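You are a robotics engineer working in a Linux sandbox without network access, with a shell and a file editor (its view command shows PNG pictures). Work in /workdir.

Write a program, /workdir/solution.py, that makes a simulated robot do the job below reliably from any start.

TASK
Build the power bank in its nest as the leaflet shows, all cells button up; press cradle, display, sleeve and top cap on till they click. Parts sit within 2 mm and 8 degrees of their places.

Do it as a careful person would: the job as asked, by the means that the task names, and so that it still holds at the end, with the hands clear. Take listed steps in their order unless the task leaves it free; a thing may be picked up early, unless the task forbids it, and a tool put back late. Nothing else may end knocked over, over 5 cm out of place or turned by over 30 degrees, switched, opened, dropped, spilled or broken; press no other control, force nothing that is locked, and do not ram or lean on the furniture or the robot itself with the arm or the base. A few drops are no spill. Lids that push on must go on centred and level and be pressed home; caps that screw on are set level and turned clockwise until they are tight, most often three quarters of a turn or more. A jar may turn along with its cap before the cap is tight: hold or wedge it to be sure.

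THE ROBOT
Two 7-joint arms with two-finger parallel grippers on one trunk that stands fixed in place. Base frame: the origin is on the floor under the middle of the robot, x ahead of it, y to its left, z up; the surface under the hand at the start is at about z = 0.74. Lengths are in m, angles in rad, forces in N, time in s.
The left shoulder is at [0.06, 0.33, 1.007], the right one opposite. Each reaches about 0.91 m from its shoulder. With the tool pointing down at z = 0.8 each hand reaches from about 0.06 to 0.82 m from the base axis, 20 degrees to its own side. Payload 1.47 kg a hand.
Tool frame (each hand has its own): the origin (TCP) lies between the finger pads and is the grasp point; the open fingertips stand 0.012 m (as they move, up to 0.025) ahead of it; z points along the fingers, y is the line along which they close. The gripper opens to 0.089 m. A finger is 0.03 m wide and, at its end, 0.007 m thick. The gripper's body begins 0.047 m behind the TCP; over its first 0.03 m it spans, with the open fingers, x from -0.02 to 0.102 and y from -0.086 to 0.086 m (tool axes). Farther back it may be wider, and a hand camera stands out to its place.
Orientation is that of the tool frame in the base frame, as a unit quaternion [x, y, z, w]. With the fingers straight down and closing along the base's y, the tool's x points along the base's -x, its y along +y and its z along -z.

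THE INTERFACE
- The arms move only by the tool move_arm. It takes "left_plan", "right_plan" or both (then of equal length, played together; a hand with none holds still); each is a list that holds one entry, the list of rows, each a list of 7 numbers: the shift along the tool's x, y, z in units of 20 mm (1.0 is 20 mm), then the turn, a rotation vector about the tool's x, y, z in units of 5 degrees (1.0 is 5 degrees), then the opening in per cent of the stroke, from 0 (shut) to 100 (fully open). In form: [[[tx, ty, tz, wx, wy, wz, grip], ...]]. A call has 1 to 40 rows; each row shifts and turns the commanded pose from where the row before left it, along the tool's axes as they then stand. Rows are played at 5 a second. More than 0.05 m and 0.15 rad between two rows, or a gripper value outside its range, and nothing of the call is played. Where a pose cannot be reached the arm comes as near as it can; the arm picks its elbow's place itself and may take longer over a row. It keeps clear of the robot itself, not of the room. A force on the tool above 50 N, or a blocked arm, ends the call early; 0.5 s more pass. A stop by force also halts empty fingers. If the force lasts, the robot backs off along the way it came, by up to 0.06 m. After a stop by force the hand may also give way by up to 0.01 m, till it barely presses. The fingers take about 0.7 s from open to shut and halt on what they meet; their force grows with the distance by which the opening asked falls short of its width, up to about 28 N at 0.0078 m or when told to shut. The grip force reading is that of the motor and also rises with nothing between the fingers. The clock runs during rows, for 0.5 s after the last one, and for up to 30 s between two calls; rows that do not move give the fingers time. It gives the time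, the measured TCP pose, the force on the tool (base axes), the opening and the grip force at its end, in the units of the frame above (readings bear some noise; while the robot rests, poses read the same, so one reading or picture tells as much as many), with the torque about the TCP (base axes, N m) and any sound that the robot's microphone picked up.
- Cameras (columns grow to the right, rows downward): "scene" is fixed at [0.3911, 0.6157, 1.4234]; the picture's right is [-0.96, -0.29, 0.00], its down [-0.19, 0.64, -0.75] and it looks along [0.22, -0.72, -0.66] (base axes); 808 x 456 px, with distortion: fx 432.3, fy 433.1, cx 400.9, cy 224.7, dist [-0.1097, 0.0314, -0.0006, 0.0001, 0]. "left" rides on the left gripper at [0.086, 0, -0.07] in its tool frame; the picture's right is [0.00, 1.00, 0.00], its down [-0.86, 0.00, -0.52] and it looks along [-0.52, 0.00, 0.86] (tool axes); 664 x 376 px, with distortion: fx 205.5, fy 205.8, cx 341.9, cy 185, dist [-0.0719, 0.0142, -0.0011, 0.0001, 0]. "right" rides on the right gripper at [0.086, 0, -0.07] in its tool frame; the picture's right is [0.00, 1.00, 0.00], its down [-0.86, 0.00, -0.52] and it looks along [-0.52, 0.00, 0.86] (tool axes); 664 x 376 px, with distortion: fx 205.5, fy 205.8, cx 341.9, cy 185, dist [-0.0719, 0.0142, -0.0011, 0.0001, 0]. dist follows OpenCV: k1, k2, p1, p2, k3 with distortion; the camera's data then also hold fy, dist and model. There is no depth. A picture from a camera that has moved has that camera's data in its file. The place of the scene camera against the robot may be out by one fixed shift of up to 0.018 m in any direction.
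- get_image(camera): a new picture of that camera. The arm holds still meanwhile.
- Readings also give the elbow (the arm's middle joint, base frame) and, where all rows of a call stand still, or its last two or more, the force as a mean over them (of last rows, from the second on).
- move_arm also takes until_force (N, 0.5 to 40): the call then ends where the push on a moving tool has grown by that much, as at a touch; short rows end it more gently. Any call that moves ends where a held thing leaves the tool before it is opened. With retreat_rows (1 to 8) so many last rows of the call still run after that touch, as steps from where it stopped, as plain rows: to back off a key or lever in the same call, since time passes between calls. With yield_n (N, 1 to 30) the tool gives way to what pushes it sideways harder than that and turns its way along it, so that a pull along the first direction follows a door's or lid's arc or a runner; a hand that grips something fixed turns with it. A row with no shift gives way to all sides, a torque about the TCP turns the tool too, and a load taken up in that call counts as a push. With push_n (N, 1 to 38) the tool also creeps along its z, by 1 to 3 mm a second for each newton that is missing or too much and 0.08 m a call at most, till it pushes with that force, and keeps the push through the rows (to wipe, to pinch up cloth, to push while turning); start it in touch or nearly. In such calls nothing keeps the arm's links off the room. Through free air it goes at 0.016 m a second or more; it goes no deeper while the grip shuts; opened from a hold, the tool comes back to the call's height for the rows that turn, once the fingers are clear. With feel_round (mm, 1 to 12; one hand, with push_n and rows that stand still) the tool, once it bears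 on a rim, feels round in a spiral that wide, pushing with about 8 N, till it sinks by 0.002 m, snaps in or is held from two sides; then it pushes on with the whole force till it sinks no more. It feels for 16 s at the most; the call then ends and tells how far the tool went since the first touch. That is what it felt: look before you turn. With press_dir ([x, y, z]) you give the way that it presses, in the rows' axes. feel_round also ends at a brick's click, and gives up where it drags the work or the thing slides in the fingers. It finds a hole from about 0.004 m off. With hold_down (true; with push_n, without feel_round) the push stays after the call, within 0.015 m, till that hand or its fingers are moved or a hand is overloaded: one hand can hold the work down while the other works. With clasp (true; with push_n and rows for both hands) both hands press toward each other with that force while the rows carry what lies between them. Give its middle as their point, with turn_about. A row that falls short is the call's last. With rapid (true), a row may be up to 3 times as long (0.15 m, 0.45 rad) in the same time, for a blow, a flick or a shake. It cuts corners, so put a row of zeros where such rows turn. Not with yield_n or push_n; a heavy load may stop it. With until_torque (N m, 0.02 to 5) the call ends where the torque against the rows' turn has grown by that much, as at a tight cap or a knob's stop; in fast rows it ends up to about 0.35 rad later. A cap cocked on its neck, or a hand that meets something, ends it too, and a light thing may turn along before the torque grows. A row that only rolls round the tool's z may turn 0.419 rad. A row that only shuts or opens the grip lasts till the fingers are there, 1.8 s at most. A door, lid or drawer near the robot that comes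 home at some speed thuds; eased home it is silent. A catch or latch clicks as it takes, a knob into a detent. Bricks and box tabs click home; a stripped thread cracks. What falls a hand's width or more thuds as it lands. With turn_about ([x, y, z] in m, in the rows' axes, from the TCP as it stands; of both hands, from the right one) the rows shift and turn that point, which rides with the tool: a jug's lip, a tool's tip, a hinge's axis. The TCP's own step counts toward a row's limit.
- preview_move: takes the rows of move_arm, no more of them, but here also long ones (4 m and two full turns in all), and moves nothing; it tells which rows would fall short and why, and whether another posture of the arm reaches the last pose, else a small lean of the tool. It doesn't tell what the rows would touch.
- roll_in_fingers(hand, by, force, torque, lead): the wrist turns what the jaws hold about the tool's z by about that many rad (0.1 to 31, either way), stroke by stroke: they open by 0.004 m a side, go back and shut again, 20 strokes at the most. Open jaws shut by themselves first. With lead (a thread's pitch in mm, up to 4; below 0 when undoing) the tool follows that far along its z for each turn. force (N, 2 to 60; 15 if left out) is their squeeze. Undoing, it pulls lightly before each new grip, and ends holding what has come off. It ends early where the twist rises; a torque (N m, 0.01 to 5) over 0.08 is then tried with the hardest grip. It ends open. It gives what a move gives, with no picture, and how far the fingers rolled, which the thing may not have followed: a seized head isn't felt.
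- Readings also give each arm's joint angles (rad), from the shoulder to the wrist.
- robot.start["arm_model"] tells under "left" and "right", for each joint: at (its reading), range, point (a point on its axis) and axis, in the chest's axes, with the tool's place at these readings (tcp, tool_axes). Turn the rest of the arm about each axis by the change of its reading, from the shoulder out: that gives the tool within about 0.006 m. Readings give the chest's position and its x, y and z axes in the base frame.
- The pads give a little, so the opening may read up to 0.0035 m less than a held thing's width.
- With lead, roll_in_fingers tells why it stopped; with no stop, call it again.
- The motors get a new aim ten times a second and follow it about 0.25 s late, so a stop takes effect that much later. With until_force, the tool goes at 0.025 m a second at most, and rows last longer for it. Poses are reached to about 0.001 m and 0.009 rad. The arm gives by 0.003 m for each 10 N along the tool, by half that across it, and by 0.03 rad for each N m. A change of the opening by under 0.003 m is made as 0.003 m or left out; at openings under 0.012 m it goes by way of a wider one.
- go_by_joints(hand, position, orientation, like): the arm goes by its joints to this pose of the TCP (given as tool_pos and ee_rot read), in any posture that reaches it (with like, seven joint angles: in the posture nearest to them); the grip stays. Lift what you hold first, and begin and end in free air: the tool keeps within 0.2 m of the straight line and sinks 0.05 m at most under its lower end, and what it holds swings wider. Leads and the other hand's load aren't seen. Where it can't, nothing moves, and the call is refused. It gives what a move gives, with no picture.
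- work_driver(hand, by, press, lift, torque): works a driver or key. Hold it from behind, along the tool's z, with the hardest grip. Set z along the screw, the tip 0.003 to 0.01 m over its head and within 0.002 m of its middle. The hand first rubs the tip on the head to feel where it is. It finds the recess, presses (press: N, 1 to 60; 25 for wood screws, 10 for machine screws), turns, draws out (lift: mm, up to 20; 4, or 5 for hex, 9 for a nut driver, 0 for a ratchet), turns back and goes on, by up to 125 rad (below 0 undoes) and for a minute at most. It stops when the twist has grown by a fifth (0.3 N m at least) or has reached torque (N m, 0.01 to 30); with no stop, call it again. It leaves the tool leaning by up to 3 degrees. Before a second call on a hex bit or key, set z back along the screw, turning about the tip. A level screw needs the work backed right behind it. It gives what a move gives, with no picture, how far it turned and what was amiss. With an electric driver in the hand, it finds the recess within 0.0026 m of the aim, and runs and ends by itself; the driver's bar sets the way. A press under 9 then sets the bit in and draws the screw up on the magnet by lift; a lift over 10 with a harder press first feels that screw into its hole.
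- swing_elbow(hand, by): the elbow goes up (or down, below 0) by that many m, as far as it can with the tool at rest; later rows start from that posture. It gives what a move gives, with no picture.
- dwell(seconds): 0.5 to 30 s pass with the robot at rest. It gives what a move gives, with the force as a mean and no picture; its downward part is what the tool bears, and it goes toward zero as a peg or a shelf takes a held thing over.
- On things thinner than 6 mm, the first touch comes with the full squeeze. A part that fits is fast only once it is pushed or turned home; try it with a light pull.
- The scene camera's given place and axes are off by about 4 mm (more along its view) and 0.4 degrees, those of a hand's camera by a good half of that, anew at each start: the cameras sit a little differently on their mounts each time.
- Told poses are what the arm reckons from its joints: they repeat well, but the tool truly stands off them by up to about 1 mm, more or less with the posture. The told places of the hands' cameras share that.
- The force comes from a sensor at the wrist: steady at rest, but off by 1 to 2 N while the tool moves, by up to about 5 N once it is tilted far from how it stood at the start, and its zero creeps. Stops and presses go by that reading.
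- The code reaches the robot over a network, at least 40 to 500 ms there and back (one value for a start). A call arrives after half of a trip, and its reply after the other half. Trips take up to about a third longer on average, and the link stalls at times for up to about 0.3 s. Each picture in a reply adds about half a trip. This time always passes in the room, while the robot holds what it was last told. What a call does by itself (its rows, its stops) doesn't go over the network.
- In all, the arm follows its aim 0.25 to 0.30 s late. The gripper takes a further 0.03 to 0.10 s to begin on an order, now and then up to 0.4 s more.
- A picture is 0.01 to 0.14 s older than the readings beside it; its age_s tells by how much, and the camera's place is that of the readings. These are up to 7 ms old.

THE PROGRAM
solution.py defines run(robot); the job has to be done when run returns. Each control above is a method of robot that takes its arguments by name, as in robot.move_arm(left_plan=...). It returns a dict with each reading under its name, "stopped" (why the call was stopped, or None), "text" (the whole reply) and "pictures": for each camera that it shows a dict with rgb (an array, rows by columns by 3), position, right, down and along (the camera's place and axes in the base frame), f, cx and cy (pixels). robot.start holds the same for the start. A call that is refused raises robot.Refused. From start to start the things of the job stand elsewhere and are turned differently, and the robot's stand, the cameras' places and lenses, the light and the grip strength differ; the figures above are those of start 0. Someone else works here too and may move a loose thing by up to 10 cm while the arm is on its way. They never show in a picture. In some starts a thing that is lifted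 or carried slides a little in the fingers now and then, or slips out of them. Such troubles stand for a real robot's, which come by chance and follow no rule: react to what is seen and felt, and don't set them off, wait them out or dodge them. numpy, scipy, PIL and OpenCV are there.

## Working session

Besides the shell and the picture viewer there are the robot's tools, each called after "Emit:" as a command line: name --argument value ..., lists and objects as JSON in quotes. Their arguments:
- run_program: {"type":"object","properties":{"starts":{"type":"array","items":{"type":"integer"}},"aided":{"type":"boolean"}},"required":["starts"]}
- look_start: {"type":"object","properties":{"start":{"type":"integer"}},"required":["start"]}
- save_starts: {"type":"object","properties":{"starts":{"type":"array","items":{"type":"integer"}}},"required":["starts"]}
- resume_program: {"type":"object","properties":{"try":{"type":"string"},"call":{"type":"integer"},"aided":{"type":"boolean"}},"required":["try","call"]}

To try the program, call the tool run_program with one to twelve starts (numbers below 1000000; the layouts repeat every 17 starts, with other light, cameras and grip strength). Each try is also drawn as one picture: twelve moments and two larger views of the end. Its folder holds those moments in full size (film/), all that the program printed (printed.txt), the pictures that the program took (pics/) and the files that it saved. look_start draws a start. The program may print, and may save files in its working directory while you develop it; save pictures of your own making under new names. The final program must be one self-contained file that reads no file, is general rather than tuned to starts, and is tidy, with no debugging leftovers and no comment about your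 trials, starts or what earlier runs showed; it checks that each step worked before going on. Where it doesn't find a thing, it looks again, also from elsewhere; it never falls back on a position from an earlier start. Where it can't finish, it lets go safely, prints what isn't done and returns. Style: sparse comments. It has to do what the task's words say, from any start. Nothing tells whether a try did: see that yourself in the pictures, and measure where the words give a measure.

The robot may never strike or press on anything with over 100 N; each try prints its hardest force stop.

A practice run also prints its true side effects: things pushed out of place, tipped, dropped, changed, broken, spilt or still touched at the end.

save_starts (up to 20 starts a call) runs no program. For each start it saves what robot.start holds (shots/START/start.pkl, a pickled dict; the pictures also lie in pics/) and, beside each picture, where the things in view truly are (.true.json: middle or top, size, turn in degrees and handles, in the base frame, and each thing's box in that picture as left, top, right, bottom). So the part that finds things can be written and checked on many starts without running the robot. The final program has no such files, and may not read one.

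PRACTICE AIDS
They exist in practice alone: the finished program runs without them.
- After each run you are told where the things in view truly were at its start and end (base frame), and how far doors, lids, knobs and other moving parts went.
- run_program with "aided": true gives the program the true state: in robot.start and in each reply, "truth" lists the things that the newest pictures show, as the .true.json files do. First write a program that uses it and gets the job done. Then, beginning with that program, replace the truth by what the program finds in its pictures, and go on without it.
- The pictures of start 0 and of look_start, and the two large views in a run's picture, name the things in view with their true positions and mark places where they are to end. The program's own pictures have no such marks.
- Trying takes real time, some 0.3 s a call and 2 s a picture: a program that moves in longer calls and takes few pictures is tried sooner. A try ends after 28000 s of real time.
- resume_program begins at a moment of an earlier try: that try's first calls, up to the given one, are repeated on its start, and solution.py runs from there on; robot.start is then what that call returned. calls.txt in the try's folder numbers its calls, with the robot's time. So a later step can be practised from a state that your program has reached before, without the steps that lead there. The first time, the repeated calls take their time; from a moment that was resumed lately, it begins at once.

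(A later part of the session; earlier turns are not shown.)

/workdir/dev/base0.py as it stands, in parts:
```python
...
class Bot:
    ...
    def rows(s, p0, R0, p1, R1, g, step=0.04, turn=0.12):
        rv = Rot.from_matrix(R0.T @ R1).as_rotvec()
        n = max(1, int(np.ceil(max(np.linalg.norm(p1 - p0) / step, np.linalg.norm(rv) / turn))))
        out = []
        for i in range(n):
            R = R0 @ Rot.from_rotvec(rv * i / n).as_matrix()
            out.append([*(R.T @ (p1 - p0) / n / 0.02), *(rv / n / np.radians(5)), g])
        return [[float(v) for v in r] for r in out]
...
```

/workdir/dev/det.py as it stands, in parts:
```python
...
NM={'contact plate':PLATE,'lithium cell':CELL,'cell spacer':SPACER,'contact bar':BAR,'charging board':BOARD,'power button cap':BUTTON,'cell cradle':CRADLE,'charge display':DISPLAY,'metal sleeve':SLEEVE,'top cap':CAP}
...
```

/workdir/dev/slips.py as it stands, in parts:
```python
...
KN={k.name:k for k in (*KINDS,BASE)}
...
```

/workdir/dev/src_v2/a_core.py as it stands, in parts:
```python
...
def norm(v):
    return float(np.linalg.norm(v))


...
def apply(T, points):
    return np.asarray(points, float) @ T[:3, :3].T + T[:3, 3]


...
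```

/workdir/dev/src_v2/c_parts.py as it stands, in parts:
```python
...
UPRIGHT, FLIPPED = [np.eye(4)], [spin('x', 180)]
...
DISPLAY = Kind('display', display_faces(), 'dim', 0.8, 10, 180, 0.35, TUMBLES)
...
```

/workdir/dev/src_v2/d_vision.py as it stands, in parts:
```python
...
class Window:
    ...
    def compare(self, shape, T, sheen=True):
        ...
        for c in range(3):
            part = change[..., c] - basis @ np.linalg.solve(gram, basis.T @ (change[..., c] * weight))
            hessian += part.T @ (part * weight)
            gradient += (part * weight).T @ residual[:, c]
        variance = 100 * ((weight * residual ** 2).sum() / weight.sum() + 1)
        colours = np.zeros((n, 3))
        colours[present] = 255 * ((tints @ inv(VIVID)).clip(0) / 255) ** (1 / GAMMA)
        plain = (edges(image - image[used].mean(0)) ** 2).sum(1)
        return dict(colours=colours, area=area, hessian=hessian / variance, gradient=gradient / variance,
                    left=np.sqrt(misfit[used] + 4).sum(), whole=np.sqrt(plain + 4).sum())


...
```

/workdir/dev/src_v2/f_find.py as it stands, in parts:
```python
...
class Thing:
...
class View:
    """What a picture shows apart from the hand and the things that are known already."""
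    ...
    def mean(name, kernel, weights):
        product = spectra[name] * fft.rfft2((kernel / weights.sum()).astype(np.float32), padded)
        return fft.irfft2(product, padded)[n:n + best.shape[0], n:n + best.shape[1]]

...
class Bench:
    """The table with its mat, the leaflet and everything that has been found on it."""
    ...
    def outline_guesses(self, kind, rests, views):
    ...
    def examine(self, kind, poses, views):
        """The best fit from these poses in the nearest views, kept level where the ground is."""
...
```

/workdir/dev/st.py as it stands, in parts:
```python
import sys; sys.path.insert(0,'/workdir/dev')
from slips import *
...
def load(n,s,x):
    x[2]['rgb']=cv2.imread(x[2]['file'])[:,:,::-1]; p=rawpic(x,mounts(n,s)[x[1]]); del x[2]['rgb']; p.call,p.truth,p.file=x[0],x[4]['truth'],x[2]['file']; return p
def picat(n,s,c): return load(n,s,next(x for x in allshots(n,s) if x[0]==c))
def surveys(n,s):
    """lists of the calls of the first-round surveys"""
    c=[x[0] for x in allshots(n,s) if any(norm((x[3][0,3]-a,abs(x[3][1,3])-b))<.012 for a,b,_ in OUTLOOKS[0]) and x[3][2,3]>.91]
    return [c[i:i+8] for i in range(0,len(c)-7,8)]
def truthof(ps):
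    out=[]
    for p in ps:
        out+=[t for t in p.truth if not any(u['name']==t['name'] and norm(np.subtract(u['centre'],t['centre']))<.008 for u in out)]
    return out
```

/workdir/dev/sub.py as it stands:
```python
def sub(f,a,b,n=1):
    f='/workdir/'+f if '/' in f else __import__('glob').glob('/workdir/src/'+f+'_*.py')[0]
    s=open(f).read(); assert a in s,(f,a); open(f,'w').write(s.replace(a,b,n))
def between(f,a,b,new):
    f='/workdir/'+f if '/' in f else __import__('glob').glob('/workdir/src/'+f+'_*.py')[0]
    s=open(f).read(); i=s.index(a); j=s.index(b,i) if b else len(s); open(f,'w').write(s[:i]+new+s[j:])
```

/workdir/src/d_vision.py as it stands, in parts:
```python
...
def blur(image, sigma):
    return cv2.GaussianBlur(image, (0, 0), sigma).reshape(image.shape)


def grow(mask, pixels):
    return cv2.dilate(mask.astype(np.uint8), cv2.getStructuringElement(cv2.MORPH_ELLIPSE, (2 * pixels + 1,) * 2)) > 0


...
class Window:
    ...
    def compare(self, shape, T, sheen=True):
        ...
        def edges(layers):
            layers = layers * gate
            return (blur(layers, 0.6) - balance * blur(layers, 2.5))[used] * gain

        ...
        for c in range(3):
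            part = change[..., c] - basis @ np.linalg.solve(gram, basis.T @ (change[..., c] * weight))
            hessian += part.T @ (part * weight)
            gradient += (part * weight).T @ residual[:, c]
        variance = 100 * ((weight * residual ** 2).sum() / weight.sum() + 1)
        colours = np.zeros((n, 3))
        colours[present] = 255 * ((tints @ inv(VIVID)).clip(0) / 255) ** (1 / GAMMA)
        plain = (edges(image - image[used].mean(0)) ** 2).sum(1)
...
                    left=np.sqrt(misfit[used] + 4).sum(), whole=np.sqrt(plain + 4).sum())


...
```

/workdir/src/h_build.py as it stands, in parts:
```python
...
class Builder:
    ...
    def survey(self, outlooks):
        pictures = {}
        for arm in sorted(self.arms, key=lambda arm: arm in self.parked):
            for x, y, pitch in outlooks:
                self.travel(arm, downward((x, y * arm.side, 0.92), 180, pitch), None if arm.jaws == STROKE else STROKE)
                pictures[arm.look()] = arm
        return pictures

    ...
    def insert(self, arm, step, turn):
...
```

```bash
cd /workdir && cat > /tmp/e.py <<'E'
import sys; sys.path.insert(0,'/workdir/dev')
from sub import *
# vision: how much of the outline shows
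sub('d',"""        return dict(colours=colours, area=area, hessian""","""        rim = (clear & body & grow(~body, 1))[used]
        drawn = ((edges(soft[..., -1:] * paint[n]) + basis @ tints - edges(np.ones_like(image) * image[used].mean(0))) ** 2).sum(1)
        step = np.zeros(used.shape, np.float32)
        inner = (clear & ~grow(~body, 1)).astype(np.float32)[..., None] + 1e-4
        step = np.linalg.norm((blur(image * inner, 1.2) / blur(inner, 1.2) - paint[n])[used] * gain, axis=1)
        return dict(outline=step[rim], colours=colours, area=area, hessian""")
sub('d',"""        drawn = ((edges(soft[..., -1:] * paint[n]) + basis @ tints - edges(np.ones_like(image) * image[used].mean(0))) ** 2).sum(1)
        step = np.zeros(used.shape, np.float32)
""","")
E
python3 /tmp/e.py; cat dev/det.py; cat > dev/cases.py <<'E'
import sys; sys.path.insert(0,'/workdir/dev')
from st import *
def initial():
    out=[('old',s) for s in range(17)]
    for d in sorted(glob.glob('/workdir/runs/*/quiet.txt')):
        n,s=map(int,re.findall(r'(\d+)_start(\d+)',d)[0])
        if s not in [x[1] for x in out if x[0]!='old'] and surveys(n,s) and surveys(n,s)[0][0]<12: out.append((n,s))
    return out
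def first(n,s):
    if n=='old': return survey(s)
    ps=[picat(n,s,c) for c in surveys(n,s)[0]]; return ps,truthof(ps)
E
cat > /tmp/t.py <<'E'
import sys; sys.path.insert(0,'/workdir/dev')
from cases import *
for n,s in initial()[int(sys.argv[1])::2]:
    ps,tr=first(n,s); b=Bench(ps); mat,lf,th=pickle.load(open('/workdir/dev/bench%s.pkl'%s,'rb')); b.things=[Thing(KN[k],T) for k,T in th if k!='display']
    t=[t for t in tr if NM[t['name']] is DISPLAY][0]; views=[View(p,b.things+[b.leaflet]) for p in ps]; rows=[]
    for rests in DISPLAY.rests[:2]:
      for i,(hint,poses) in enumerate(b.outline_guesses(DISPLAY,rests,views)):
        m=b.examine(DISPLAY,poses,views); o=np.concatenate([r['outline'] for r in m.results]+[[0]]); ok=norm(apply(m.T,DISPLAY.shape.middle)-t['centre'])<.006
        if ok and rests is UPRIGHT or m.score>.35 and not ok: rows.append('%s%d %.2f %.2f q%d,%d'%('OK' if ok else 'x',i,hint,m.score,*np.percentile(o,[20,50])))
    print(n,s,' | '.join(rows[:4]))
E
python3 /tmp/t.py 0 > /tmp/o0 & python3 /tmp/t.py 1; wait; cat /tmp/o0
```

```text
import sys; sys.path.insert(0,'/workdir/dev')
from lib import *
NM={'contact plate':PLATE,'lithium cell':CELL,'cell spacer':SPACER,'contact bar':BAR,'charging board':BOARD,'power button cap':BUTTON,'cell cradle':CRADLE,'charge display':DISPLAY,'metal sleeve':SLEEVE,'top cap':CAP}
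for st in map(int,sys.argv[1:]):
    ps,tr=survey(st); t0=time.time(); b=Bench(ps); notes={}
    b.search_all(ps)
    N=b.all(NEST)[0].T[:3,3]
    print('== start',st,'%.0fs'%(time.time()-t0),'leaf',b.leaflet.T[:2,3]-N[:2],yaw_of(b.leaflet.T).round(1),'MISSING',[k.name for k in KINDS if len(b.all(k))<k.count])
    for t in tr:
        k=NM[t['name']]; c=b.all(k)
        if not c: continue
        th=min(c,key=lambda x:norm(x.middle-t['centre'])); d=(th.middle-t['centre'])/MM; dy=wrap(yaw_of(th.T)-t['yaw'],k.period) if k.period else 0; dt=tilt_of(th.T)-t['tilt']
        if norm(d)>3.5 or abs(dy)>3 or abs(dt)>6: print('   OFF',k.name,t['centre'],d.round(1),round(dy,1),round(dt,1))
    pickle.dump((b.mat,b.leaflet.T,[(t.kind.name,t.T) for t in b.things]),open('/workdir/dev/bench%d.pkl'%st,'wb'))
old 1 OK0 0.73 0.58 q44,76 | x1 0.56 0.43 q8,20 | x2 0.55 0.49 q3,14 | x3 0.53 0.44 q5,20
old 3 OK0 0.86 0.69 q90,124 | x2 0.53 0.58 q3,20 | x3 0.50 0.40 q1,14 | x4 0.48 0.38 q4,8
old 5 OK0 0.97 0.53 q36,53 | x1 0.56 0.57 q6,22 | x2 0.56 0.47 q6,10 | x4 0.51 0.60 q3,15
old 7 OK0 0.67 0.64 q33,47 | x1 0.58 0.53 q5,19 | x2 0.56 0.48 q1,2 | x3 0.55 0.48 q5,10
old 9 OK0 0.80 0.68 q47,90 | x1 0.61 0.46 q1,16 | x2 0.60 0.69 q4,32 | x3 0.60 0.45 q2,10
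old 11 OK0 1.11 0.59 q49,63 | x1 0.60 0.39 q13,21 | x2 0.56 0.74 q3,45 | x3 0.52 0.64 q4,34
old 13 OK0 1.07 0.51 q53,62 | x1 0.65 0.67 q2,104 | x3 0.53 0.53 q5,21 | x4 0.51 0.36 q10,18
old 15 OK0 1.06 0.45 q45,59 | x2 0.54 0.45 q7,21 | x3 0.53 0.55 q5,28 | x4 0.49 0.35 q9,21
15 0 OK0 0.65 0.72 q73,106 | x1 0.60 0.50 q5,21 | x2 0.58 0.37 q3,15 | x3 0.54 0.76 q3,10
15 10 OK0 0.69 0.62 q45,68 | x2 0.50 0.68 q2,16 | x3 0.50 0.44 q4,18 | x0 0.57 0.57 q17,33
15 2 OK0 0.84 0.64 q44,73 | x2 0.52 0.48 q8,22 | x3 0.52 0.41 q5,23 | x4 0.51 0.65 q5,87
15 4 OK0 0.60 0.68 q51,67 | x1 0.58 0.69 q2,109 | x2 0.56 0.49 q7,29 | x0 0.57 0.51 q7,14
15 7 x1 0.58 0.35 q1,7 | x0 0.58 0.59 q12,24 | x2 0.51 0.46 q10,22 | x4 0.49 0.60 q7,18
15 9 OK0 0.80 0.67 q50,90 | x1 0.67 0.40 q2,9 | x2 0.62 0.48 q2,7 | x3 0.57 0.68 q2,34
old 0 OK0 0.66 0.72 q70,104 | x1 0.59 0.41 q3,7 | x3 0.55 0.40 q2,8 | x4 0.52 0.41 q2,6
old 2 OK0 0.85 0.63 q42,77 | x2 0.51 0.62 q3,28 | x3 0.51 0.61 q4,65 | x0 0.56 0.68 q9,37
old 4 OK0 0.94 0.57 q43,72 | x2 0.57 0.41 q3,35 | x3 0.57 0.44 q4,9 | x4 0.56 0.44 q4,8
old 6 OK0 1.12 0.63 q48,73 | x1 0.64 0.37 q9,44 | x2 0.63 0.43 q10,36 | x3 0.63 0.38 q7,45
old 8 OK0 0.94 0.58 q33,52 | x1 0.61 0.46 q6,25 | x2 0.61 0.49 q3,10 | x3 0.57 0.42 q2,10
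old 10 OK0 0.71 0.65 q48,84 | x3 0.50 0.46 q4,16 | x4 0.49 0.48 q9,21 | x0 0.54 0.45 q14,32
old 12 OK0 1.05 0.61 q41,50 | x1 0.58 0.47 q17,26 | x2 0.57 0.51 q12,22 | x3 0.54 0.40 q10,30
old 14 OK0 0.78 0.59 q38,54 | x1 0.58 0.53 q5,17 | x2 0.56 0.36 q13,18 | x4 0.55 0.65 q2,27
old 16 OK0 0.79 0.68 q38,64 | x1 0.63 0.56 q6,22 | x2 0.62 0.42 q3,19 | x3 0.56 0.70 q1,27
15 1 OK0 0.72 0.57 q47,77 | x4 0.50 0.46 q8,21 | x0 0.57 0.56 q12,27 | x3 0.48 0.41 q6,12
15 11 OK0 1.14 0.59 q47,63 | x1 0.58 0.68 q2,18 | x2 0.58 0.39 q10,22 | x3 0.54 0.69 q5,45
15 3 OK0 0.90 0.66 q89,109 | x1 0.55 0.69 q3,24 | x2 0.54 0.76 q3,42 | x3 0.50 0.68 q6,34
15 6 OK0 1.06 0.61 q46,68 | x1 0.64 0.40 q7,43 | x2 0.63 0.37 q8,44 | x3 0.63 0.39 q9,42
15 8 OK0 0.93 0.52 q40,56 | x1 0.70 0.44 q5,20 | x2 0.66 0.38 q3,22 | x3 0.64 0.36 q3,33
```

```bash
cd /workdir && wc -l src/*.py && cat src/a_core.py src/b_mesh.py && ls dev
```

```text
  100 src/a_core.py
   85 src/b_mesh.py
  154 src/c_parts.py
  237 src/d_vision.py
  156 src/e_arm.py
  283 src/f_find.py
  170 src/g_plan.py
  415 src/h_build.py
 1600 total
"""Builds the power bank in its nest: plate, cradle, cells, spacer, bars, board, display, button, sleeve, cap."""
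import collections
import functools
import itertools
import re

import cv2
import numpy as np
from numpy.linalg import inv
from scipy import fft
from scipy.optimize import least_squares
from scipy.spatial import cKDTree
from scipy.spatial.transform import Rotation

MM = 1e-3
UP = np.array([0.0, 0.0, 1.0])
UNITS = np.repeat([MM, np.pi / 180], 3)
STROKE = 0.0888
MAT, STAND = 0.006, 0.008


class Trouble(Exception):
    """A step did not work out."""


# ---------------------------------------------------------------- geometry

def unit(v):
    return np.asarray(v, float) / np.linalg.norm(v)


def norm(v):
    return float(np.linalg.norm(v))


def pose(p=(0, 0, 0), R=None):
    T = np.eye(4)
    T[:3, 3] = p
    if R is not None:
        T[:3, :3] = R
    return T


def shift(x=0.0, y=0.0, z=0.0):
    return pose((x, y, z))


def raised(T, height):
    return shift(z=height) @ T


def spin(axis, degrees):
    return pose(R=Rotation.from_euler(axis, degrees, degrees=True).as_matrix())


def twist(v):
    return pose(v[:3], Rotation.from_rotvec(v[3:]).as_matrix())


def apply(T, points):
    return np.asarray(points, float) @ T[:3, :3].T + T[:3, 3]


def rotvec(T):
    return Rotation.from_matrix(T[:3, :3]).as_rotvec()


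def offsets(T):
    """A small displacement in mm and degrees."""
    return np.r_[T[:3, 3], rotvec(T)] / UNITS


def yaw_of(T):
    return np.degrees(np.arctan2(T[1, 0], T[0, 0]))


def tilt_of(T):
    return np.degrees(np.arccos(np.clip(T[2, 2], -1, 1)))


def wrap(degrees, period=360.0):
    return (degrees + period / 2) % period - period / 2


def levelled(T, limit=2.5):
    """T with the axis that is within `limit` degrees of the vertical made vertical."""
    axis = T[:3, np.abs(T[2, :3]).argmax()]
    turn = np.cross(axis * np.sign(axis[2]), UP)
    turn = turn * np.arcsin(norm(turn)) / (norm(turn) + 1e-12)
    return pose(T[:3, 3], Rotation.from_rotvec(turn).as_matrix() @ T[:3, :3]) if norm(turn) < np.radians(limit) else T


def downward(p, yaw=0.0, pitch=0.0):
    """Tool pose with the fingers down; pitch swings them away from the camera's side."""
    return pose(p) @ spin('z', yaw) @ spin('y', 180 - pitch)


def tip_ahead(opening):
    """How far the fingertips stand ahead of the TCP."""
    return np.sqrt(0.055 ** 2 - (0.0355 - (STROKE - opening) / 2) ** 2) - 0.030


# ---------------------------------------------------------------- shapes
# A face is (four corners in mm, anticlockwise from outside, name of its shade).

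def flat(x0, x1, y0, y1, z, shade):
    (x0, x1), (y0, y1) = sorted((x0, x1)), sorted((y0, y1))
    return [([(x0, y0, z), (x1, y0, z), (x1, y1, z), (x0, y1, z)], shade)]


def walls(outline, z0, z1, shade, facets=4):
    faces = []
    for a, b in zip(outline, outline[1:] + outline[:1]):
        facing = int(np.round(np.arctan2(b[1] - a[1], b[0] - a[0]) / (2 * np.pi) * facets + 1e-3)) % facets
        faces.append(([(*a, z0), (*b, z0), (*b, z1), (*a, z1)], f'{shade}:{facing}'))
    return faces


def lid(outline, z, shade):
    n = len(outline)
    return [([(*outline[k], z) for k in (i, i + 1, n - 2 - i, n - 1 - i)], shade) for i in range(n // 2 - 1)]


def band(outer, z0, inner, z1, shade):
    return [([(*outer[i - 1], z0), (*outer[i], z0), (*inner[i], z1), (*inner[i - 1], z1)], shade)
            for i in range(len(outer))]


def oblong(x, y, half_x, half_y):
    return [(x - half_x, y - half_y), (x + half_x, y - half_y), (x + half_x, y + half_y), (x - half_x, y + half_y)]


def bevelled(x0, x1, half, cut):
    near = [(x0, cut - half), (x0 + cut, -half), (x1 - cut, -half), (x1, cut - half)]
    return near + [(x, -y) for x, y in near[::-1]]


def circle(x, y, radius, n=16):
    radius = radius * (1 + (np.pi / n) ** 2 / 3)
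    return [(x + radius * np.cos(a), y + radius * np.sin(a)) for a in np.arange(n) * 2 * np.pi / n]


def prism(outline, z0, z1, shade, side=None, facets=4):
    return (lid(outline, z1, shade) + walls(outline, z0, z1, side or shade, facets)
            + lid(outline[::-1], z0, (side or shade) + ':under'))


def block(x0, x1, y0, y1, z0, z1, shade, side=None):
    return prism(oblong((x0 + x1) / 2, (y0 + y1) / 2, abs(x1 - x0) / 2, abs(y1 - y0) / 2), z0, z1, shade, side)


def pierced(half_x, half_y, holes, z, shade):
    """A level face with oblong holes (x, y, half_x, half_y)."""
    cuts = sorted({-half_x, half_x, *(round(h[0] + s * h[2], 3) for h in holes for s in (-1, 1))})
    faces = []
    for x0, x1 in zip(cuts, cuts[1:]):
        ends = sorted([-half_y, half_y] + [h[1] + s * h[3] for h in holes for s in (-1, 1)
                                           if abs((x0 + x1) / 2 - h[0]) < h[2]])
        for y0, y1 in zip(ends[::2], ends[1::2]):
            faces += flat(x0, x1, y0, y1, z, shade)
    return faces


def grille(half_x, half_y, holes, z0, z1, shade, inner, side=None, x=0.0):
    faces = pierced(half_x, half_y, holes, z1, shade)
    faces += [(corners[::-1], name) for corners, name in pierced(half_x, half_y, holes, z0, shade + ':under')]
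    faces += walls(oblong(0, 0, half_x, half_y), z0, z1, side or shade)
    for hole in holes:
        faces += walls(oblong(*hole)[::-1], z0, z1, inner)
    return moved(faces, x=x)


def moved(faces, x=0.0, y=0.0, z=0.0):
    return [(np.add(corners, (x, y, z)), shade) for corners, shade in faces]


class Shape:
    def __init__(self, faces):
        self.faces = faces
        self.shades = sorted({shade for _, shade in faces})
        self.quads = np.array([corners for corners, _ in faces], float) * MM
        self.group = np.array([self.shades.index(shade) for _, shade in faces])
        self.low, self.high = self.quads.min((0, 1)), self.quads.max((0, 1))
        self.middle = (self.low + self.high) / 2
        self.corners = np.array(list(itertools.product(*zip(self.low, self.high))))
__pycache__
an1.py
an2.py
an3.py
an4.py
an5.py
arm0.py
base0.py
bench0.pkl
bench1.pkl
bench10.pkl
bench11.pkl
bench12.pkl
bench13.pkl
bench14.pkl
bench15.pkl
bench16.pkl
bench2.pkl
bench3.pkl
bench4.pkl
bench5.pkl
bench6.pkl
bench7.pkl
bench8.pkl
bench9.pkl
cal1.py
cal2.py
cal3.py
cal4.py
calls.py
cases.py
col1.py
compl.py
cont.py
det.py
exp1.py
flake.py
geo.py
hdr.py
last.sh
leaf.py
lg.sh
lib.py
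mk.sh
obs.py
param_parts.py
param_parts2.py
plan1.py
rec.py
show.py
slips.py
src_v1
src_v2
st.py
sub.py
top.py
truth.py
tune2.py
```

```bash
cd /workdir && cat src/c_parts.py src/d_vision.py
```

```text
# ---------------------------------------------------------------- the parts, in mm

PITCH = 20.4
SITES = [((i - 1.5) * PITCH, (j - 0.5) * PITCH) for i in range(4) for j in range(2)]
CORNERS = list(itertools.product((-1, 1), repeat=2))


def base_faces():
    faces = prism(oblong(0, 0, 43.8, 23.5), 3.5, 9.8, 'base')
    for x in (-PITCH, PITCH):
        faces += prism(circle(x, 0, 1.5, 8), 9.8, 12.5, 'pin', facets=1)
    return faces


def nest_faces():
    faces = prism(oblong(0, 0, 61.6, 41.7), 0, 3.5, 'nest') + base_faces()
    for i, j in CORNERS:
        faces += block(i * 44.2, i * 49.9, j * 9.8, j * 29.6, 3.5, 8.3, 'stop')
        faces += block(i * 30.3, i * 44.2, j * 23.9, j * 29.6, 3.5, 8.3, 'stop')
    return faces


def rack_faces():
    tube = grille(14.8, 14.8, [(0, 0, 10, 10)], 0, 20.1, 'rack', 'well')
    return [face for i in range(4) for j in range(2) for face in moved(tube, (i - 1.5) * 41.5, (j - 0.5) * 45.5)]


def plate_faces():
    faces = prism(oblong(0, 0, 39.5, 19.2), 0, 1.55, 'plate')
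    for x, y in SITES:
        faces += prism(circle(x, y, 4.37), 1.55, 3.5, 'pad', facets=1)
    for x in (-PITCH, PITCH):
        faces += lid(circle(x, 0, 1.7, 10), 1.57, 'eye')
    return faces


def cradle_faces():
    return grille(41.45, 21.1, [(x, y, 9.56, 9.56) for x, y in SITES], 0, 28, 'cradle', 'pocket')


def cell_faces():
    side, end = circle(0, 0, 9, 20), circle(0, 0, 8.4, 20)
    return (lid(end[::-1], 0, 'foot') + band(end, 0, side, 0.5, 'wrap') + band(side, 0.5, side, 63.7, 'wrap')
            + band(side, 63.7, end, 64.2, 'shoulder') + lid(end, 64.2, 'shoulder')
            + lid(circle(0, 0, 7.1, 20), 64.22, 'ring') + prism(circle(0, 0, 3.6, 12), 64.2, 65.3, 'pole', facets=1))


def spacer_faces():
    faces = grille(41.3, 20.9, [(x, y, 9.7, 9.7) for x, y in SITES], 0, 8, 'rib', 'bay', 'spacer')
    faces += grille(41.3, 20.9, [(0, y, 39.8, 5.7) for y in (-PITCH / 2, PITCH / 2)], 8, 10.4, 'spacer', 'spacer')
    for i, j in CORNERS:
        faces += block(i * 39.3, i * 41.3, j * 12, j * 20.9, 10.4, 19.7, 'spacer')
        faces += block(i * 32.5, i * 39.3, j * 18.75, j * 20.9, 10.4, 19.7, 'spacer')
        faces += block(i * 33.5, i * 39.3, j * 16.1, j * 18.75, 10.4, 16.7, 'ledge')
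    return faces


def bar_faces():
    return prism(oblong(0, 0, 39, 4.95), 0, 1.15, 'bar') + prism(oblong(0, 0, 6.9, 1.1), 1.15, 7.6, 'bar')


def board_faces():
    faces = prism(oblong(0, 0, 38.7, 18.35), 0, 1.6, 'border') + lid(oblong(0, 0, 38.2, 17.85), 1.62, 'board')
    for y in (-8, 8):
        faces += prism(oblong(-26, y, 7.05, 3.35), 1.6, 11.8, 'port') + lid(oblong(-26, y, 6.55, 2.85), 11.82, 'mouth')
    for x, half_x, half_y in ((6, 12.35, 7.3), (28.9, 4.87, 4.87)):
        faces += grille(half_x + 1.15, half_y + 1.15, [(0, 0, half_x, half_y)], 1.6, 4.1, 'socket', 'socket', x=x)
    return faces


def display_faces():
    faces = prism(oblong(0, 0, 12, 6.9), 0, 9.5, 'screen', 'case')
    for i, j in CORNERS:
        faces += band(circle(i * 3.5, j * 2, 2.75, 10), 9.52, circle(i * 3.5, j * 2, 1.4, 10), 9.52, 'digit')
    return faces


def button_faces():
    return prism(circle(0, 0, 4.25), 0, 10.1, 'button', facets=1)


def sleeve_faces():
    return grille(43.65, 23.2, [(0, 0, 42.15, 21.7)], 0, 82, 'rim', 'lining', 'sleeve')


def cap_faces():
    holes = [(-26.2, -7.85, 6.5, 2.8), (-26.2, 7.85, 6.5, 2.8), (6.2, 0, 9.9, 4.75), (29.2, 0, 3.6, 3.6)]
    outline, hole = oblong(0, 0, 43.55, 23.3), circle(29.2, 0, 3.6)
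    faces = grille(43.55, 23.3, holes, 11.3, 12.95, 'cap', 'window') + walls(outline, 4, 11.3, 'cap')
    faces += band(circle(29.2, 0, 5.4), 12.95, hole, 12.95, 'cap') + walls(hole[::-1], 11.3, 12.95, 'window')
    faces += grille(41.95, 21.7, [(0, 0, 40.75, 20.5)], 0, 11.3, 'lip', 'lip')
    faces += band(oblong(0, 0, 41.95, 21.7), 4, outline, 4, 'lip') + lid(oblong(-26.2, 0, 6.5, 2.2), 12.97, 'print')
    for i, hole in enumerate(holes):
        faces += lid(oblong(*hole), 11.3, f'view{i}')
    return faces


def finger_faces(opening):
    tip, y = tip_ahead(opening) / MM - 0.9, opening / 2 / MM
    layers = ((bevelled(tip - 37.7, tip - 0.3, 14.7, 1.7), 0, 1.5), (bevelled(tip - 38, tip, 16.1, 1.7), 1.5, 6.9),
              (bevelled(tip - 48, tip - 7.8, 7.8, 3), 6.9, 14))
    return [(np.roll(corners, -1, 1), shade) for side in (-1, 1) for outline, y0, y1 in layers
            for corners, shade in prism(outline, *sorted((side * (y + y0), side * (y + y1))), 'finger')]


def linkage_faces(opening):
    tip, y = tip_ahead(opening) / MM, opening / 2 / MM
    link = [(y + 4, tip - 38), (y + 1, tip - 46), (13, -76), (50, -76), (y + 42, tip - 64), (y + 17, tip - 38)]
    return block(-22, 22, -48, 48, -90, -47, 'body') + [
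        (np.roll(corners, 1, 1), shade) for side in (-1, 1)
        for corners, shade in prism([(side * a, b) for a, b in link[::side]], -15, 15.5, 'link')]


def leaflet_faces():
    return [(apply(spin('y', 28), corners), shade) for corners, shade in block(0, 2, -225, 225, 0, 300, 'page')]


UPRIGHT, FLIPPED = [np.eye(4)], [spin('x', 180)]
ON_SIDE, ON_END = [spin('x', 90), spin('x', -90)], [spin('y', 90), spin('y', -90)]
TUMBLES = (UPRIGHT, ON_SIDE, FLIPPED, ON_END)


class Kind:
    """A sort of thing. `tone` covers `share` of it from above, its outline is sharpest `level` mm up, `period` is
    the turn that leaves it looking the same and `good` the score that tells it from others."""

    def __init__(self, name, faces, tone='', share=1, level=0, period=180, good=1, rests=(UPRIGHT,), count=1):
        self.name, self.shape, self.tone, self.share = name, Shape(faces), tone, share
        self.level, self.period, self.good, self.rests, self.count = level * MM, period, good, rests, count
        self.size = self.shape.high - self.shape.low

    def turned(self, T, turn):
        return T @ pose(self.shape.middle) @ turn @ pose(-self.shape.middle)


BASE, LEAFLET = Kind('base', base_faces()), Kind('leaflet', leaflet_faces())
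NEST = Kind('nest', nest_faces(), 'grey', 0.9, 3.5, 180, 0.6)
RACK = Kind('rack', rack_faces(), 'pink', 0.4, 20, 180, 0.6)
PLATE = Kind('contact plate', plate_faces(), 'pale', 0.7, 7, 180, 0.55)
CRADLE = Kind('cradle', cradle_faces(), 'black', 0.75, 28, 180, 0.5, (UPRIGHT, ON_SIDE[:1], ON_END[:1]))
CELL = Kind('cell', cell_faces(), 'teal', 0.9, 9, 0, 0.36, count=8)
SPACER = Kind('spacer', spacer_faces(), 'pale', 0.5, 10, 180, 0.6, TUMBLES)
BAR = Kind('contact bar', bar_faces(), 'warm', 0.8, 7, 180, 0.55, count=2)
BOARD = Kind('charging board', board_faces(), 'blue', 0.7, 7, 360, 0.4)
DISPLAY = Kind('display', display_faces(), 'dim', 0.8, 10, 180, 0.35, TUMBLES)
BUTTON = Kind('button', button_faces(), 'red', 0.6, 8, 0, 0.5, (UPRIGHT, ON_SIDE[:1]))
SLEEVE = Kind('sleeve', sleeve_faces(), 'grey', 0.9, 82, 180, 0.5, (ON_SIDE[:1], UPRIGHT, ON_END[:1]))
CAP = Kind('top cap', cap_faces(), 'dark', 0.8, 13, 360, 0.45, TUMBLES[:3])
ON_STANDS = (PLATE, BAR, BOARD)
LOOK_ALIKES = {CELL: FLIPPED, SPACER: FLIPPED, BOARD: [spin('z', 180)], SLEEVE: [spin('y', 90)],
               CAP: [spin(axis, 180) for axis in 'xyz']}
KINDS = (NEST, RACK, CELL, BOARD, BAR, BUTTON, SPACER, PLATE, CRADLE, SLEEVE, CAP, DISPLAY)


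# ---------------------------------------------------------------- matching shapes to pictures

GAMMA = 2.2
FINE = 3  # rendered samples along a pixel's side
VIVID = (2 * np.eye(3) - 1 / 3).astype(np.float32)  # hue counts twice as much as brightness


def blur(image, sigma):
    return cv2.GaussianBlur(image, (0, 0), sigma).reshape(image.shape)


def grow(mask, pixels):
    return cv2.dilate(mask.astype(np.uint8), cv2.getStructuringElement(cv2.MORPH_ELLIPSE, (2 * pixels + 1,) * 2)) > 0


def rasterize(quads, focal, cx, cy, width, height):
    """Index of the nearest quad (or -1) and its inverse depth per pixel; quads are in the camera's frame."""
    normal = np.cross(quads[:, 2] - quads[:, 0], quads[:, 3] - quads[:, 1])
    offset = (normal * quads[:, 0]).sum(1)
    shown = np.flatnonzero((offset < -1e-13) & (quads[:, :, 2].min(1) > 0.01))
    quads, plane = quads[shown], normal[shown] / offset[shown, None]
    u = quads[..., 0] / quads[..., 2] * focal + cx
    v = quads[..., 1] / quads[..., 2] * focal + cy
    top = np.ceil(v.min(1)).clip(0, height).astype(int)
    count = np.ceil(v.max(1)).clip(0, height).astype(int) - top
    face = np.repeat(np.arange(len(shown)), count)
    row = np.arange(count.sum()) + np.repeat(top - np.cumsum(count) + count, count)
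    u0, v0, u1, v1 = u[face], v[face], np.roll(u, 1, 1)[face], np.roll(v, 1, 1)[face]
    cut = (v0 <= row[:, None]) != (v1 <= row[:, None])
    x = u0 + (row[:, None] - v0) * (u1 - u0) / np.where(cut, v1 - v0, 1)
    left = np.ceil(np.where(cut, x, np.inf).min(1).clip(0, width)).astype(int)
    length = (np.ceil(np.where(cut, x, -np.inf).max(1).clip(0, width)).astype(int) - left).clip(0)
    plane = plane[face] * 2.0 ** 30
    slope = (plane[:, 0] / focal).astype(np.int64) << 16
    first = (plane[:, 0] * (left - cx) / focal + plane[:, 1] * (row - cy) / focal + plane[:, 2]).astype(np.int64)
    start = np.cumsum(length) - length
    run = np.arange(length.sum())
    keys = np.repeat((first << 16) + shown[face] + 1 - slope * start, length) + np.repeat(slope, length) * run
    nearest = np.zeros(width * height, np.int64)
    np.maximum.at(nearest, run + np.repeat(row * width + left - start, length), keys)
    nearest = nearest.reshape(height, width)
    return (nearest & 0xFFFF).astype(np.int32) - 1, nearest.astype(np.float32) * 2.0 ** -46


class Picture:
    """A hand camera's picture; `frame` is the camera's pose and `hand` the gripper's faces in the room."""

    def __init__(self, data, tool, mount, opening):
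        self.light = 255 * (np.asarray(data['rgb'], np.float32) / 255) ** GAMMA
        self.focal = np.array([data['f'], data.get('fy', data['f'])])
        self.centre = np.array([data['cx'], data['cy']]) - 0.5
        self.dist = data.get('dist', np.zeros(5))
        self.tool, self.frame, self.opening = tool, tool @ mount, opening
        self.hand = apply(tool, Shape(finger_faces(opening) + linkage_faces(opening)).quads)

    def pixels(self, rays):
        depth = np.maximum(rays[..., 2], 1e-6)
        x, y = rays[..., 0] / depth, rays[..., 1] / depth
        k1, k2, p1, p2, k3 = self.dist
        r2 = np.minimum(x * x + y * y, 20)
        gain = 1 + r2 * (k1 + r2 * (k2 + r2 * k3))
        bent = np.stack([x * gain + 2 * p1 * x * y + p2 * (r2 + 2 * x * x),
                         y * gain + 2 * p2 * x * y + p1 * (r2 + 2 * y * y)], -1)
        return np.where(r2[..., None] < 20, bent * self.focal + self.centre, -9).astype(np.float32)

    def sample(self, rays, image):
        """Colours along these rays of the camera's frame, and which of them lie in the picture."""
        pixels = self.pixels(rays)
        inside = cv2.remap(np.ones(image.shape[:2], np.uint8), pixels, None, cv2.INTER_NEAREST) > 0
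        return cv2.remap(image, pixels, None, cv2.INTER_CUBIC, borderMode=cv2.BORDER_REPLICATE), inside


class Window:
    """An undistorted cut-out of a picture around a shape."""

    def __init__(self, picture, shape, T, zoom=1.0, margin=10, cover=None):
        corners = apply(inv(picture.frame) @ T, shape.corners)
        ahead = unit(corners.mean(0))
        across = unit(np.cross([0.12, 1, 0], ahead))
        self.turn = pose(R=np.array([across, np.cross(ahead, across), ahead]).T)
        self.picture = picture
        self.focal = picture.focal[0] * zoom / max(ahead[2], 0.6)
        corners = corners @ self.turn[:3, :3]
        spots = (corners[:, :2] / np.maximum(corners[:, 2:], 0.01)).clip(-1.2, 1.2) * self.focal
        self.cx, self.cy = margin - spots.min(0)
        self.width, self.height = (np.ptp(spots, axis=0) + 2 * margin + 1).astype(int)
        x, y = np.meshgrid(np.arange(self.width) - self.cx, np.arange(self.height) - self.cy)
        rays = np.dstack([x, y, np.full(x.shape, self.focal)]) @ self.turn[:3, :3].T
        source = picture.light if zoom >= 1 else blur(picture.light, 0.55 * np.sqrt(zoom ** -2 - 1))
        self.image, self.valid = picture.sample(rays, source)
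        self.view = inv(picture.frame @ self.turn)
        self.cover = self.draw(picture.hand if cover is None else np.concatenate([picture.hand, cover]), 1)[1]

    def draw(self, quads, fine):
        return rasterize(apply(self.view, quads), self.focal * fine, (self.cx + 0.5) * fine - 0.5,
                         (self.cy + 0.5) * fine - 0.5, self.width * fine, self.height * fine)

    def render(self, shape, T):
        """Shade of each fine sample (the last is the background), its inverse depth, and the pixels in plain view."""
        index, near = self.draw(apply(T, shape.quads), FINE)
        body = near[FINE // 2::FINE, FINE // 2::FINE]
        body = np.where(body > 0, body, cv2.dilate(np.ascontiguousarray(body), np.ones((13, 13))))
        hidden = self.cover > body * (1 + 1.5 * MM * body)
        return np.r_[shape.group, len(shape.shades)].astype(np.int32)[index], near, self.valid & ~grow(hidden, 2)

    def coverage(self, shade, n):
        cell = (np.arange(self.height * FINE) // FINE)[:, None] * self.width + np.arange(self.width * FINE) // FINE
        share = np.bincount((cell * n + shade).ravel(), minlength=self.width * self.height * n)
        return share.reshape(self.height, self.width, n).astype(np.float32) / FINE ** 2

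    def sensitivity(self, shade, near, paint, M):
        """Change of the rendered colours with each of the six motions of the shape at M."""
        size = self.width * self.height
        change = np.zeros((6, 3, size), np.float32)
        for axis, (dy, dx) in enumerate(((0, 1), (1, 0))):
            y, x = np.nonzero(shade[:shade.shape[0] - dy, :shade.shape[1] - dx] != shade[dy:, dx:])
            keep = np.maximum(shade[y, x], shade[y + dy, x + dx]) < len(paint)
            y, x = y[keep], x[keep]
            row, column = y // FINE, x // FINE
            jump = (paint[shade[y, x], row, column] - paint[shade[y + dy, x + dx], row, column]) / FINE
            close = np.maximum(near[y, x], near[y + dy, x + dx])
            ray = np.c_[(x / FINE - self.cx) / self.focal, (y / FINE - self.cy) / self.focal, np.ones(len(x))]
            pull = (np.eye(3)[axis] - np.outer(ray[:, axis], UP)) * (self.focal * close)[:, None] @ M[:3, :3]
            flow = np.c_[pull, np.cross(apply(inv(M), ray / close[:, None]), pull)]
            for i, c in itertools.product(range(6), range(3)):
                change[i, c] += np.bincount(row * self.width + column, flow[:, i] * jump[:, c], size)
        return np.ascontiguousarray(change.reshape(18, self.height, self.width).transpose(1, 2, 0))

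    def compare(self, shape, T, sheen=True):
        """Paints the shape at T in the colours that suit best; tells how well that fits and how to move it."""
        n = len(shape.shades)
        shade, near, clear = self.render(shape, T)
        share = self.coverage(shade, n + 1)
        body = share[..., n] < 0.5
        used = clear & grow(body, 5)
        area = share[clear][:, :n].sum(0)
        if (body & clear).sum() < 10:
            return None
        image = self.image @ VIVID
        present = np.flatnonzero(share[..., :n].any((0, 1)))
        soft = blur(np.ascontiguousarray(share[..., np.r_[present, n]]), 0.6)
        paint = np.zeros((n + 1, self.height, self.width, 3), np.float32)
        around = (clear & ~grow(body, 2)).astype(np.float32)[..., None] + 1e-4
        paint[n] = blur(image * around, 2.0) / blur(around, 2.0)
        goal = image - soft[..., -1:] * paint[n]
        for k in np.flatnonzero(area[present] > 150) if sheen else ():
            inside = clear & ~grow(share[..., present[k]] < 0.99, 1)
            if inside.sum() > 60:
                gate = inside.astype(np.float32)[..., None]
                paint[present[k]] = blur((image - image[inside].mean(0)) * gate, 4.0) / (blur(gate, 4.0) + 0.02)
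                goal -= soft[..., k:k + 1] * paint[present[k]]
        gate = used.astype(np.float32)[..., None]
        balance = 0.85 * blur(gate, 0.6) / (blur(gate, 2.5) + 1e-4)
        gain = ((blur(self.image.mean(2), 1.5)[used, None].clip(0) + 1.5) / 255) ** (1 / GAMMA - 1) / GAMMA

        def edges(layers):
            layers = layers * gate
            return (blur(layers, 0.6) - balance * blur(layers, 2.5))[used] * gain

        basis, goal = edges(soft[..., :-1]), edges(goal)
        weight, misfit = np.ones((len(goal), 1), np.float32), np.zeros(used.shape, np.float32)
        for _ in range(2):
            gram = basis.T @ (basis * weight) + 0.002 * np.eye(len(present))
            tints = np.linalg.solve(gram, basis.T @ (goal * weight) + 0.002 * image[body & clear].mean(0))
            residual = goal - basis @ tints.astype(np.float32)
            misfit[used] = (residual ** 2).sum(1)
            local = blur(misfit, 2.0)[used]
            weight = (1 / (1 + local / (6 * np.median(local) + 18)))[:, None].astype(np.float32)
        paint[present] += tints[:, None, None].astype(np.float32)
        change = edges(blur(self.sensitivity(shade, near, paint, self.view @ T), 0.6)).reshape(-1, 6, 3)
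        gram = basis.T @ (basis * weight) + 0.002 * np.eye(len(present))
        hessian, gradient = np.zeros((6, 6)), np.zeros(6)
        for c in range(3):
            part = change[..., c] - basis @ np.linalg.solve(gram, basis.T @ (change[..., c] * weight))
            hessian += part.T @ (part * weight)
            gradient += (part * weight).T @ residual[:, c]
        variance = 100 * ((weight * residual ** 2).sum() / weight.sum() + 1)
        colours = np.zeros((n, 3))
        colours[present] = 255 * ((tints @ inv(VIVID)).clip(0) / 255) ** (1 / GAMMA)
        plain = (edges(image - image[used].mean(0)) ** 2).sum(1)
        rim = (clear & body & grow(~body, 1))[used]
        inner = (clear & ~grow(~body, 1)).astype(np.float32)[..., None] + 1e-4
        step = np.linalg.norm((blur(image * inner, 1.2) / blur(inner, 1.2) - paint[n])[used] * gain, axis=1)
        return dict(outline=step[rim], colours=colours, area=area, hessian=hessian / variance, gradient=gradient / variance,
                    left=np.sqrt(misfit[used] + 4).sum(), whole=np.sqrt(plain + 4).sum())


class Match:
    """A shape's pose in some pictures, with the share of their edges that it explains."""

    def __init__(self, shape, T, results):
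        self.shape, self.T, self.results = shape, T, results
        self.score = 1 - sum(r['left'] for r in results) / sum(r['whole'] for r in results) if results else 0.0
        self.area = sum(r['area'].sum() for r in results)
        # Only a cell's button end is grey.
        self.score -= 0.08 * (self.greyness('ring', 1) < 0.7 or self.greyness('foot', 0) > 0.7)

    def colour(self, shade):
        picked = np.array([name == shade for name in self.shape.shades])
        area = sum(r['area'][picked].sum() for r in self.results)
        return sum(r['area'][picked] @ r['colours'][picked] for r in self.results) / area if area > 60 else None

    def greyness(self, shade, unseen):
        colour = self.colour(shade)
        return unseen if colour is None else colour.min() / (colour.max() + 1)


def best_of(matches):
    return max(matches, key=lambda match: match.score)


def fit(shape, T, pictures, leeway, zooms=(0.5, 1.0), cover=None, rounds=8, pivot=None):
    """Moves the shape from T until it matches the pictures. The leeway is in mm and degrees along the pivot's axes,
    or else along the room's axes at the shape's middle."""
    M = inv(pose(apply(T, shape.middle)) if pivot is None else pivot) @ T
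    lever = np.block([[M[:3, :3], np.cross(M[:3, 3], M[:3, :3].T).T], [np.zeros((3, 3)), M[:3, :3]]])
    lever /= (np.maximum(leeway, 1e-3) * UNITS)[:, None]
    stiffness, start, results = lever.T @ lever, T, []
    reach = norm(shape.high - shape.low) / 2
    for zoom in zooms:
        windows = [Window(picture, shape, T, zoom, cover=cover) for picture in pictures]
        before = np.zeros(6)
        for _ in range(rounds):
            results = [r for r in (window.compare(shape, T, zoom >= 1) for window in windows) if r]
            if not results:
                break
            away = inv(start) @ T
            hessian = sum(r['hessian'] for r in results) + stiffness
            step = np.linalg.solve(hessian, sum(r['gradient'] for r in results)
                                   - stiffness @ np.r_[away[:3, 3], rotvec(away)])
            same_way = step @ hessian @ before > 0.5 * np.sqrt((step @ hessian @ step) * (before @ hessian @ before))
            T, before = T @ twist(step * (1.8 if same_way else 1.0)), step
            if norm(step[:3]) + reach * norm(step[3:]) < 0.04 * MM / zoom ** 3:
                break
    return Match(shape, T, results)
```

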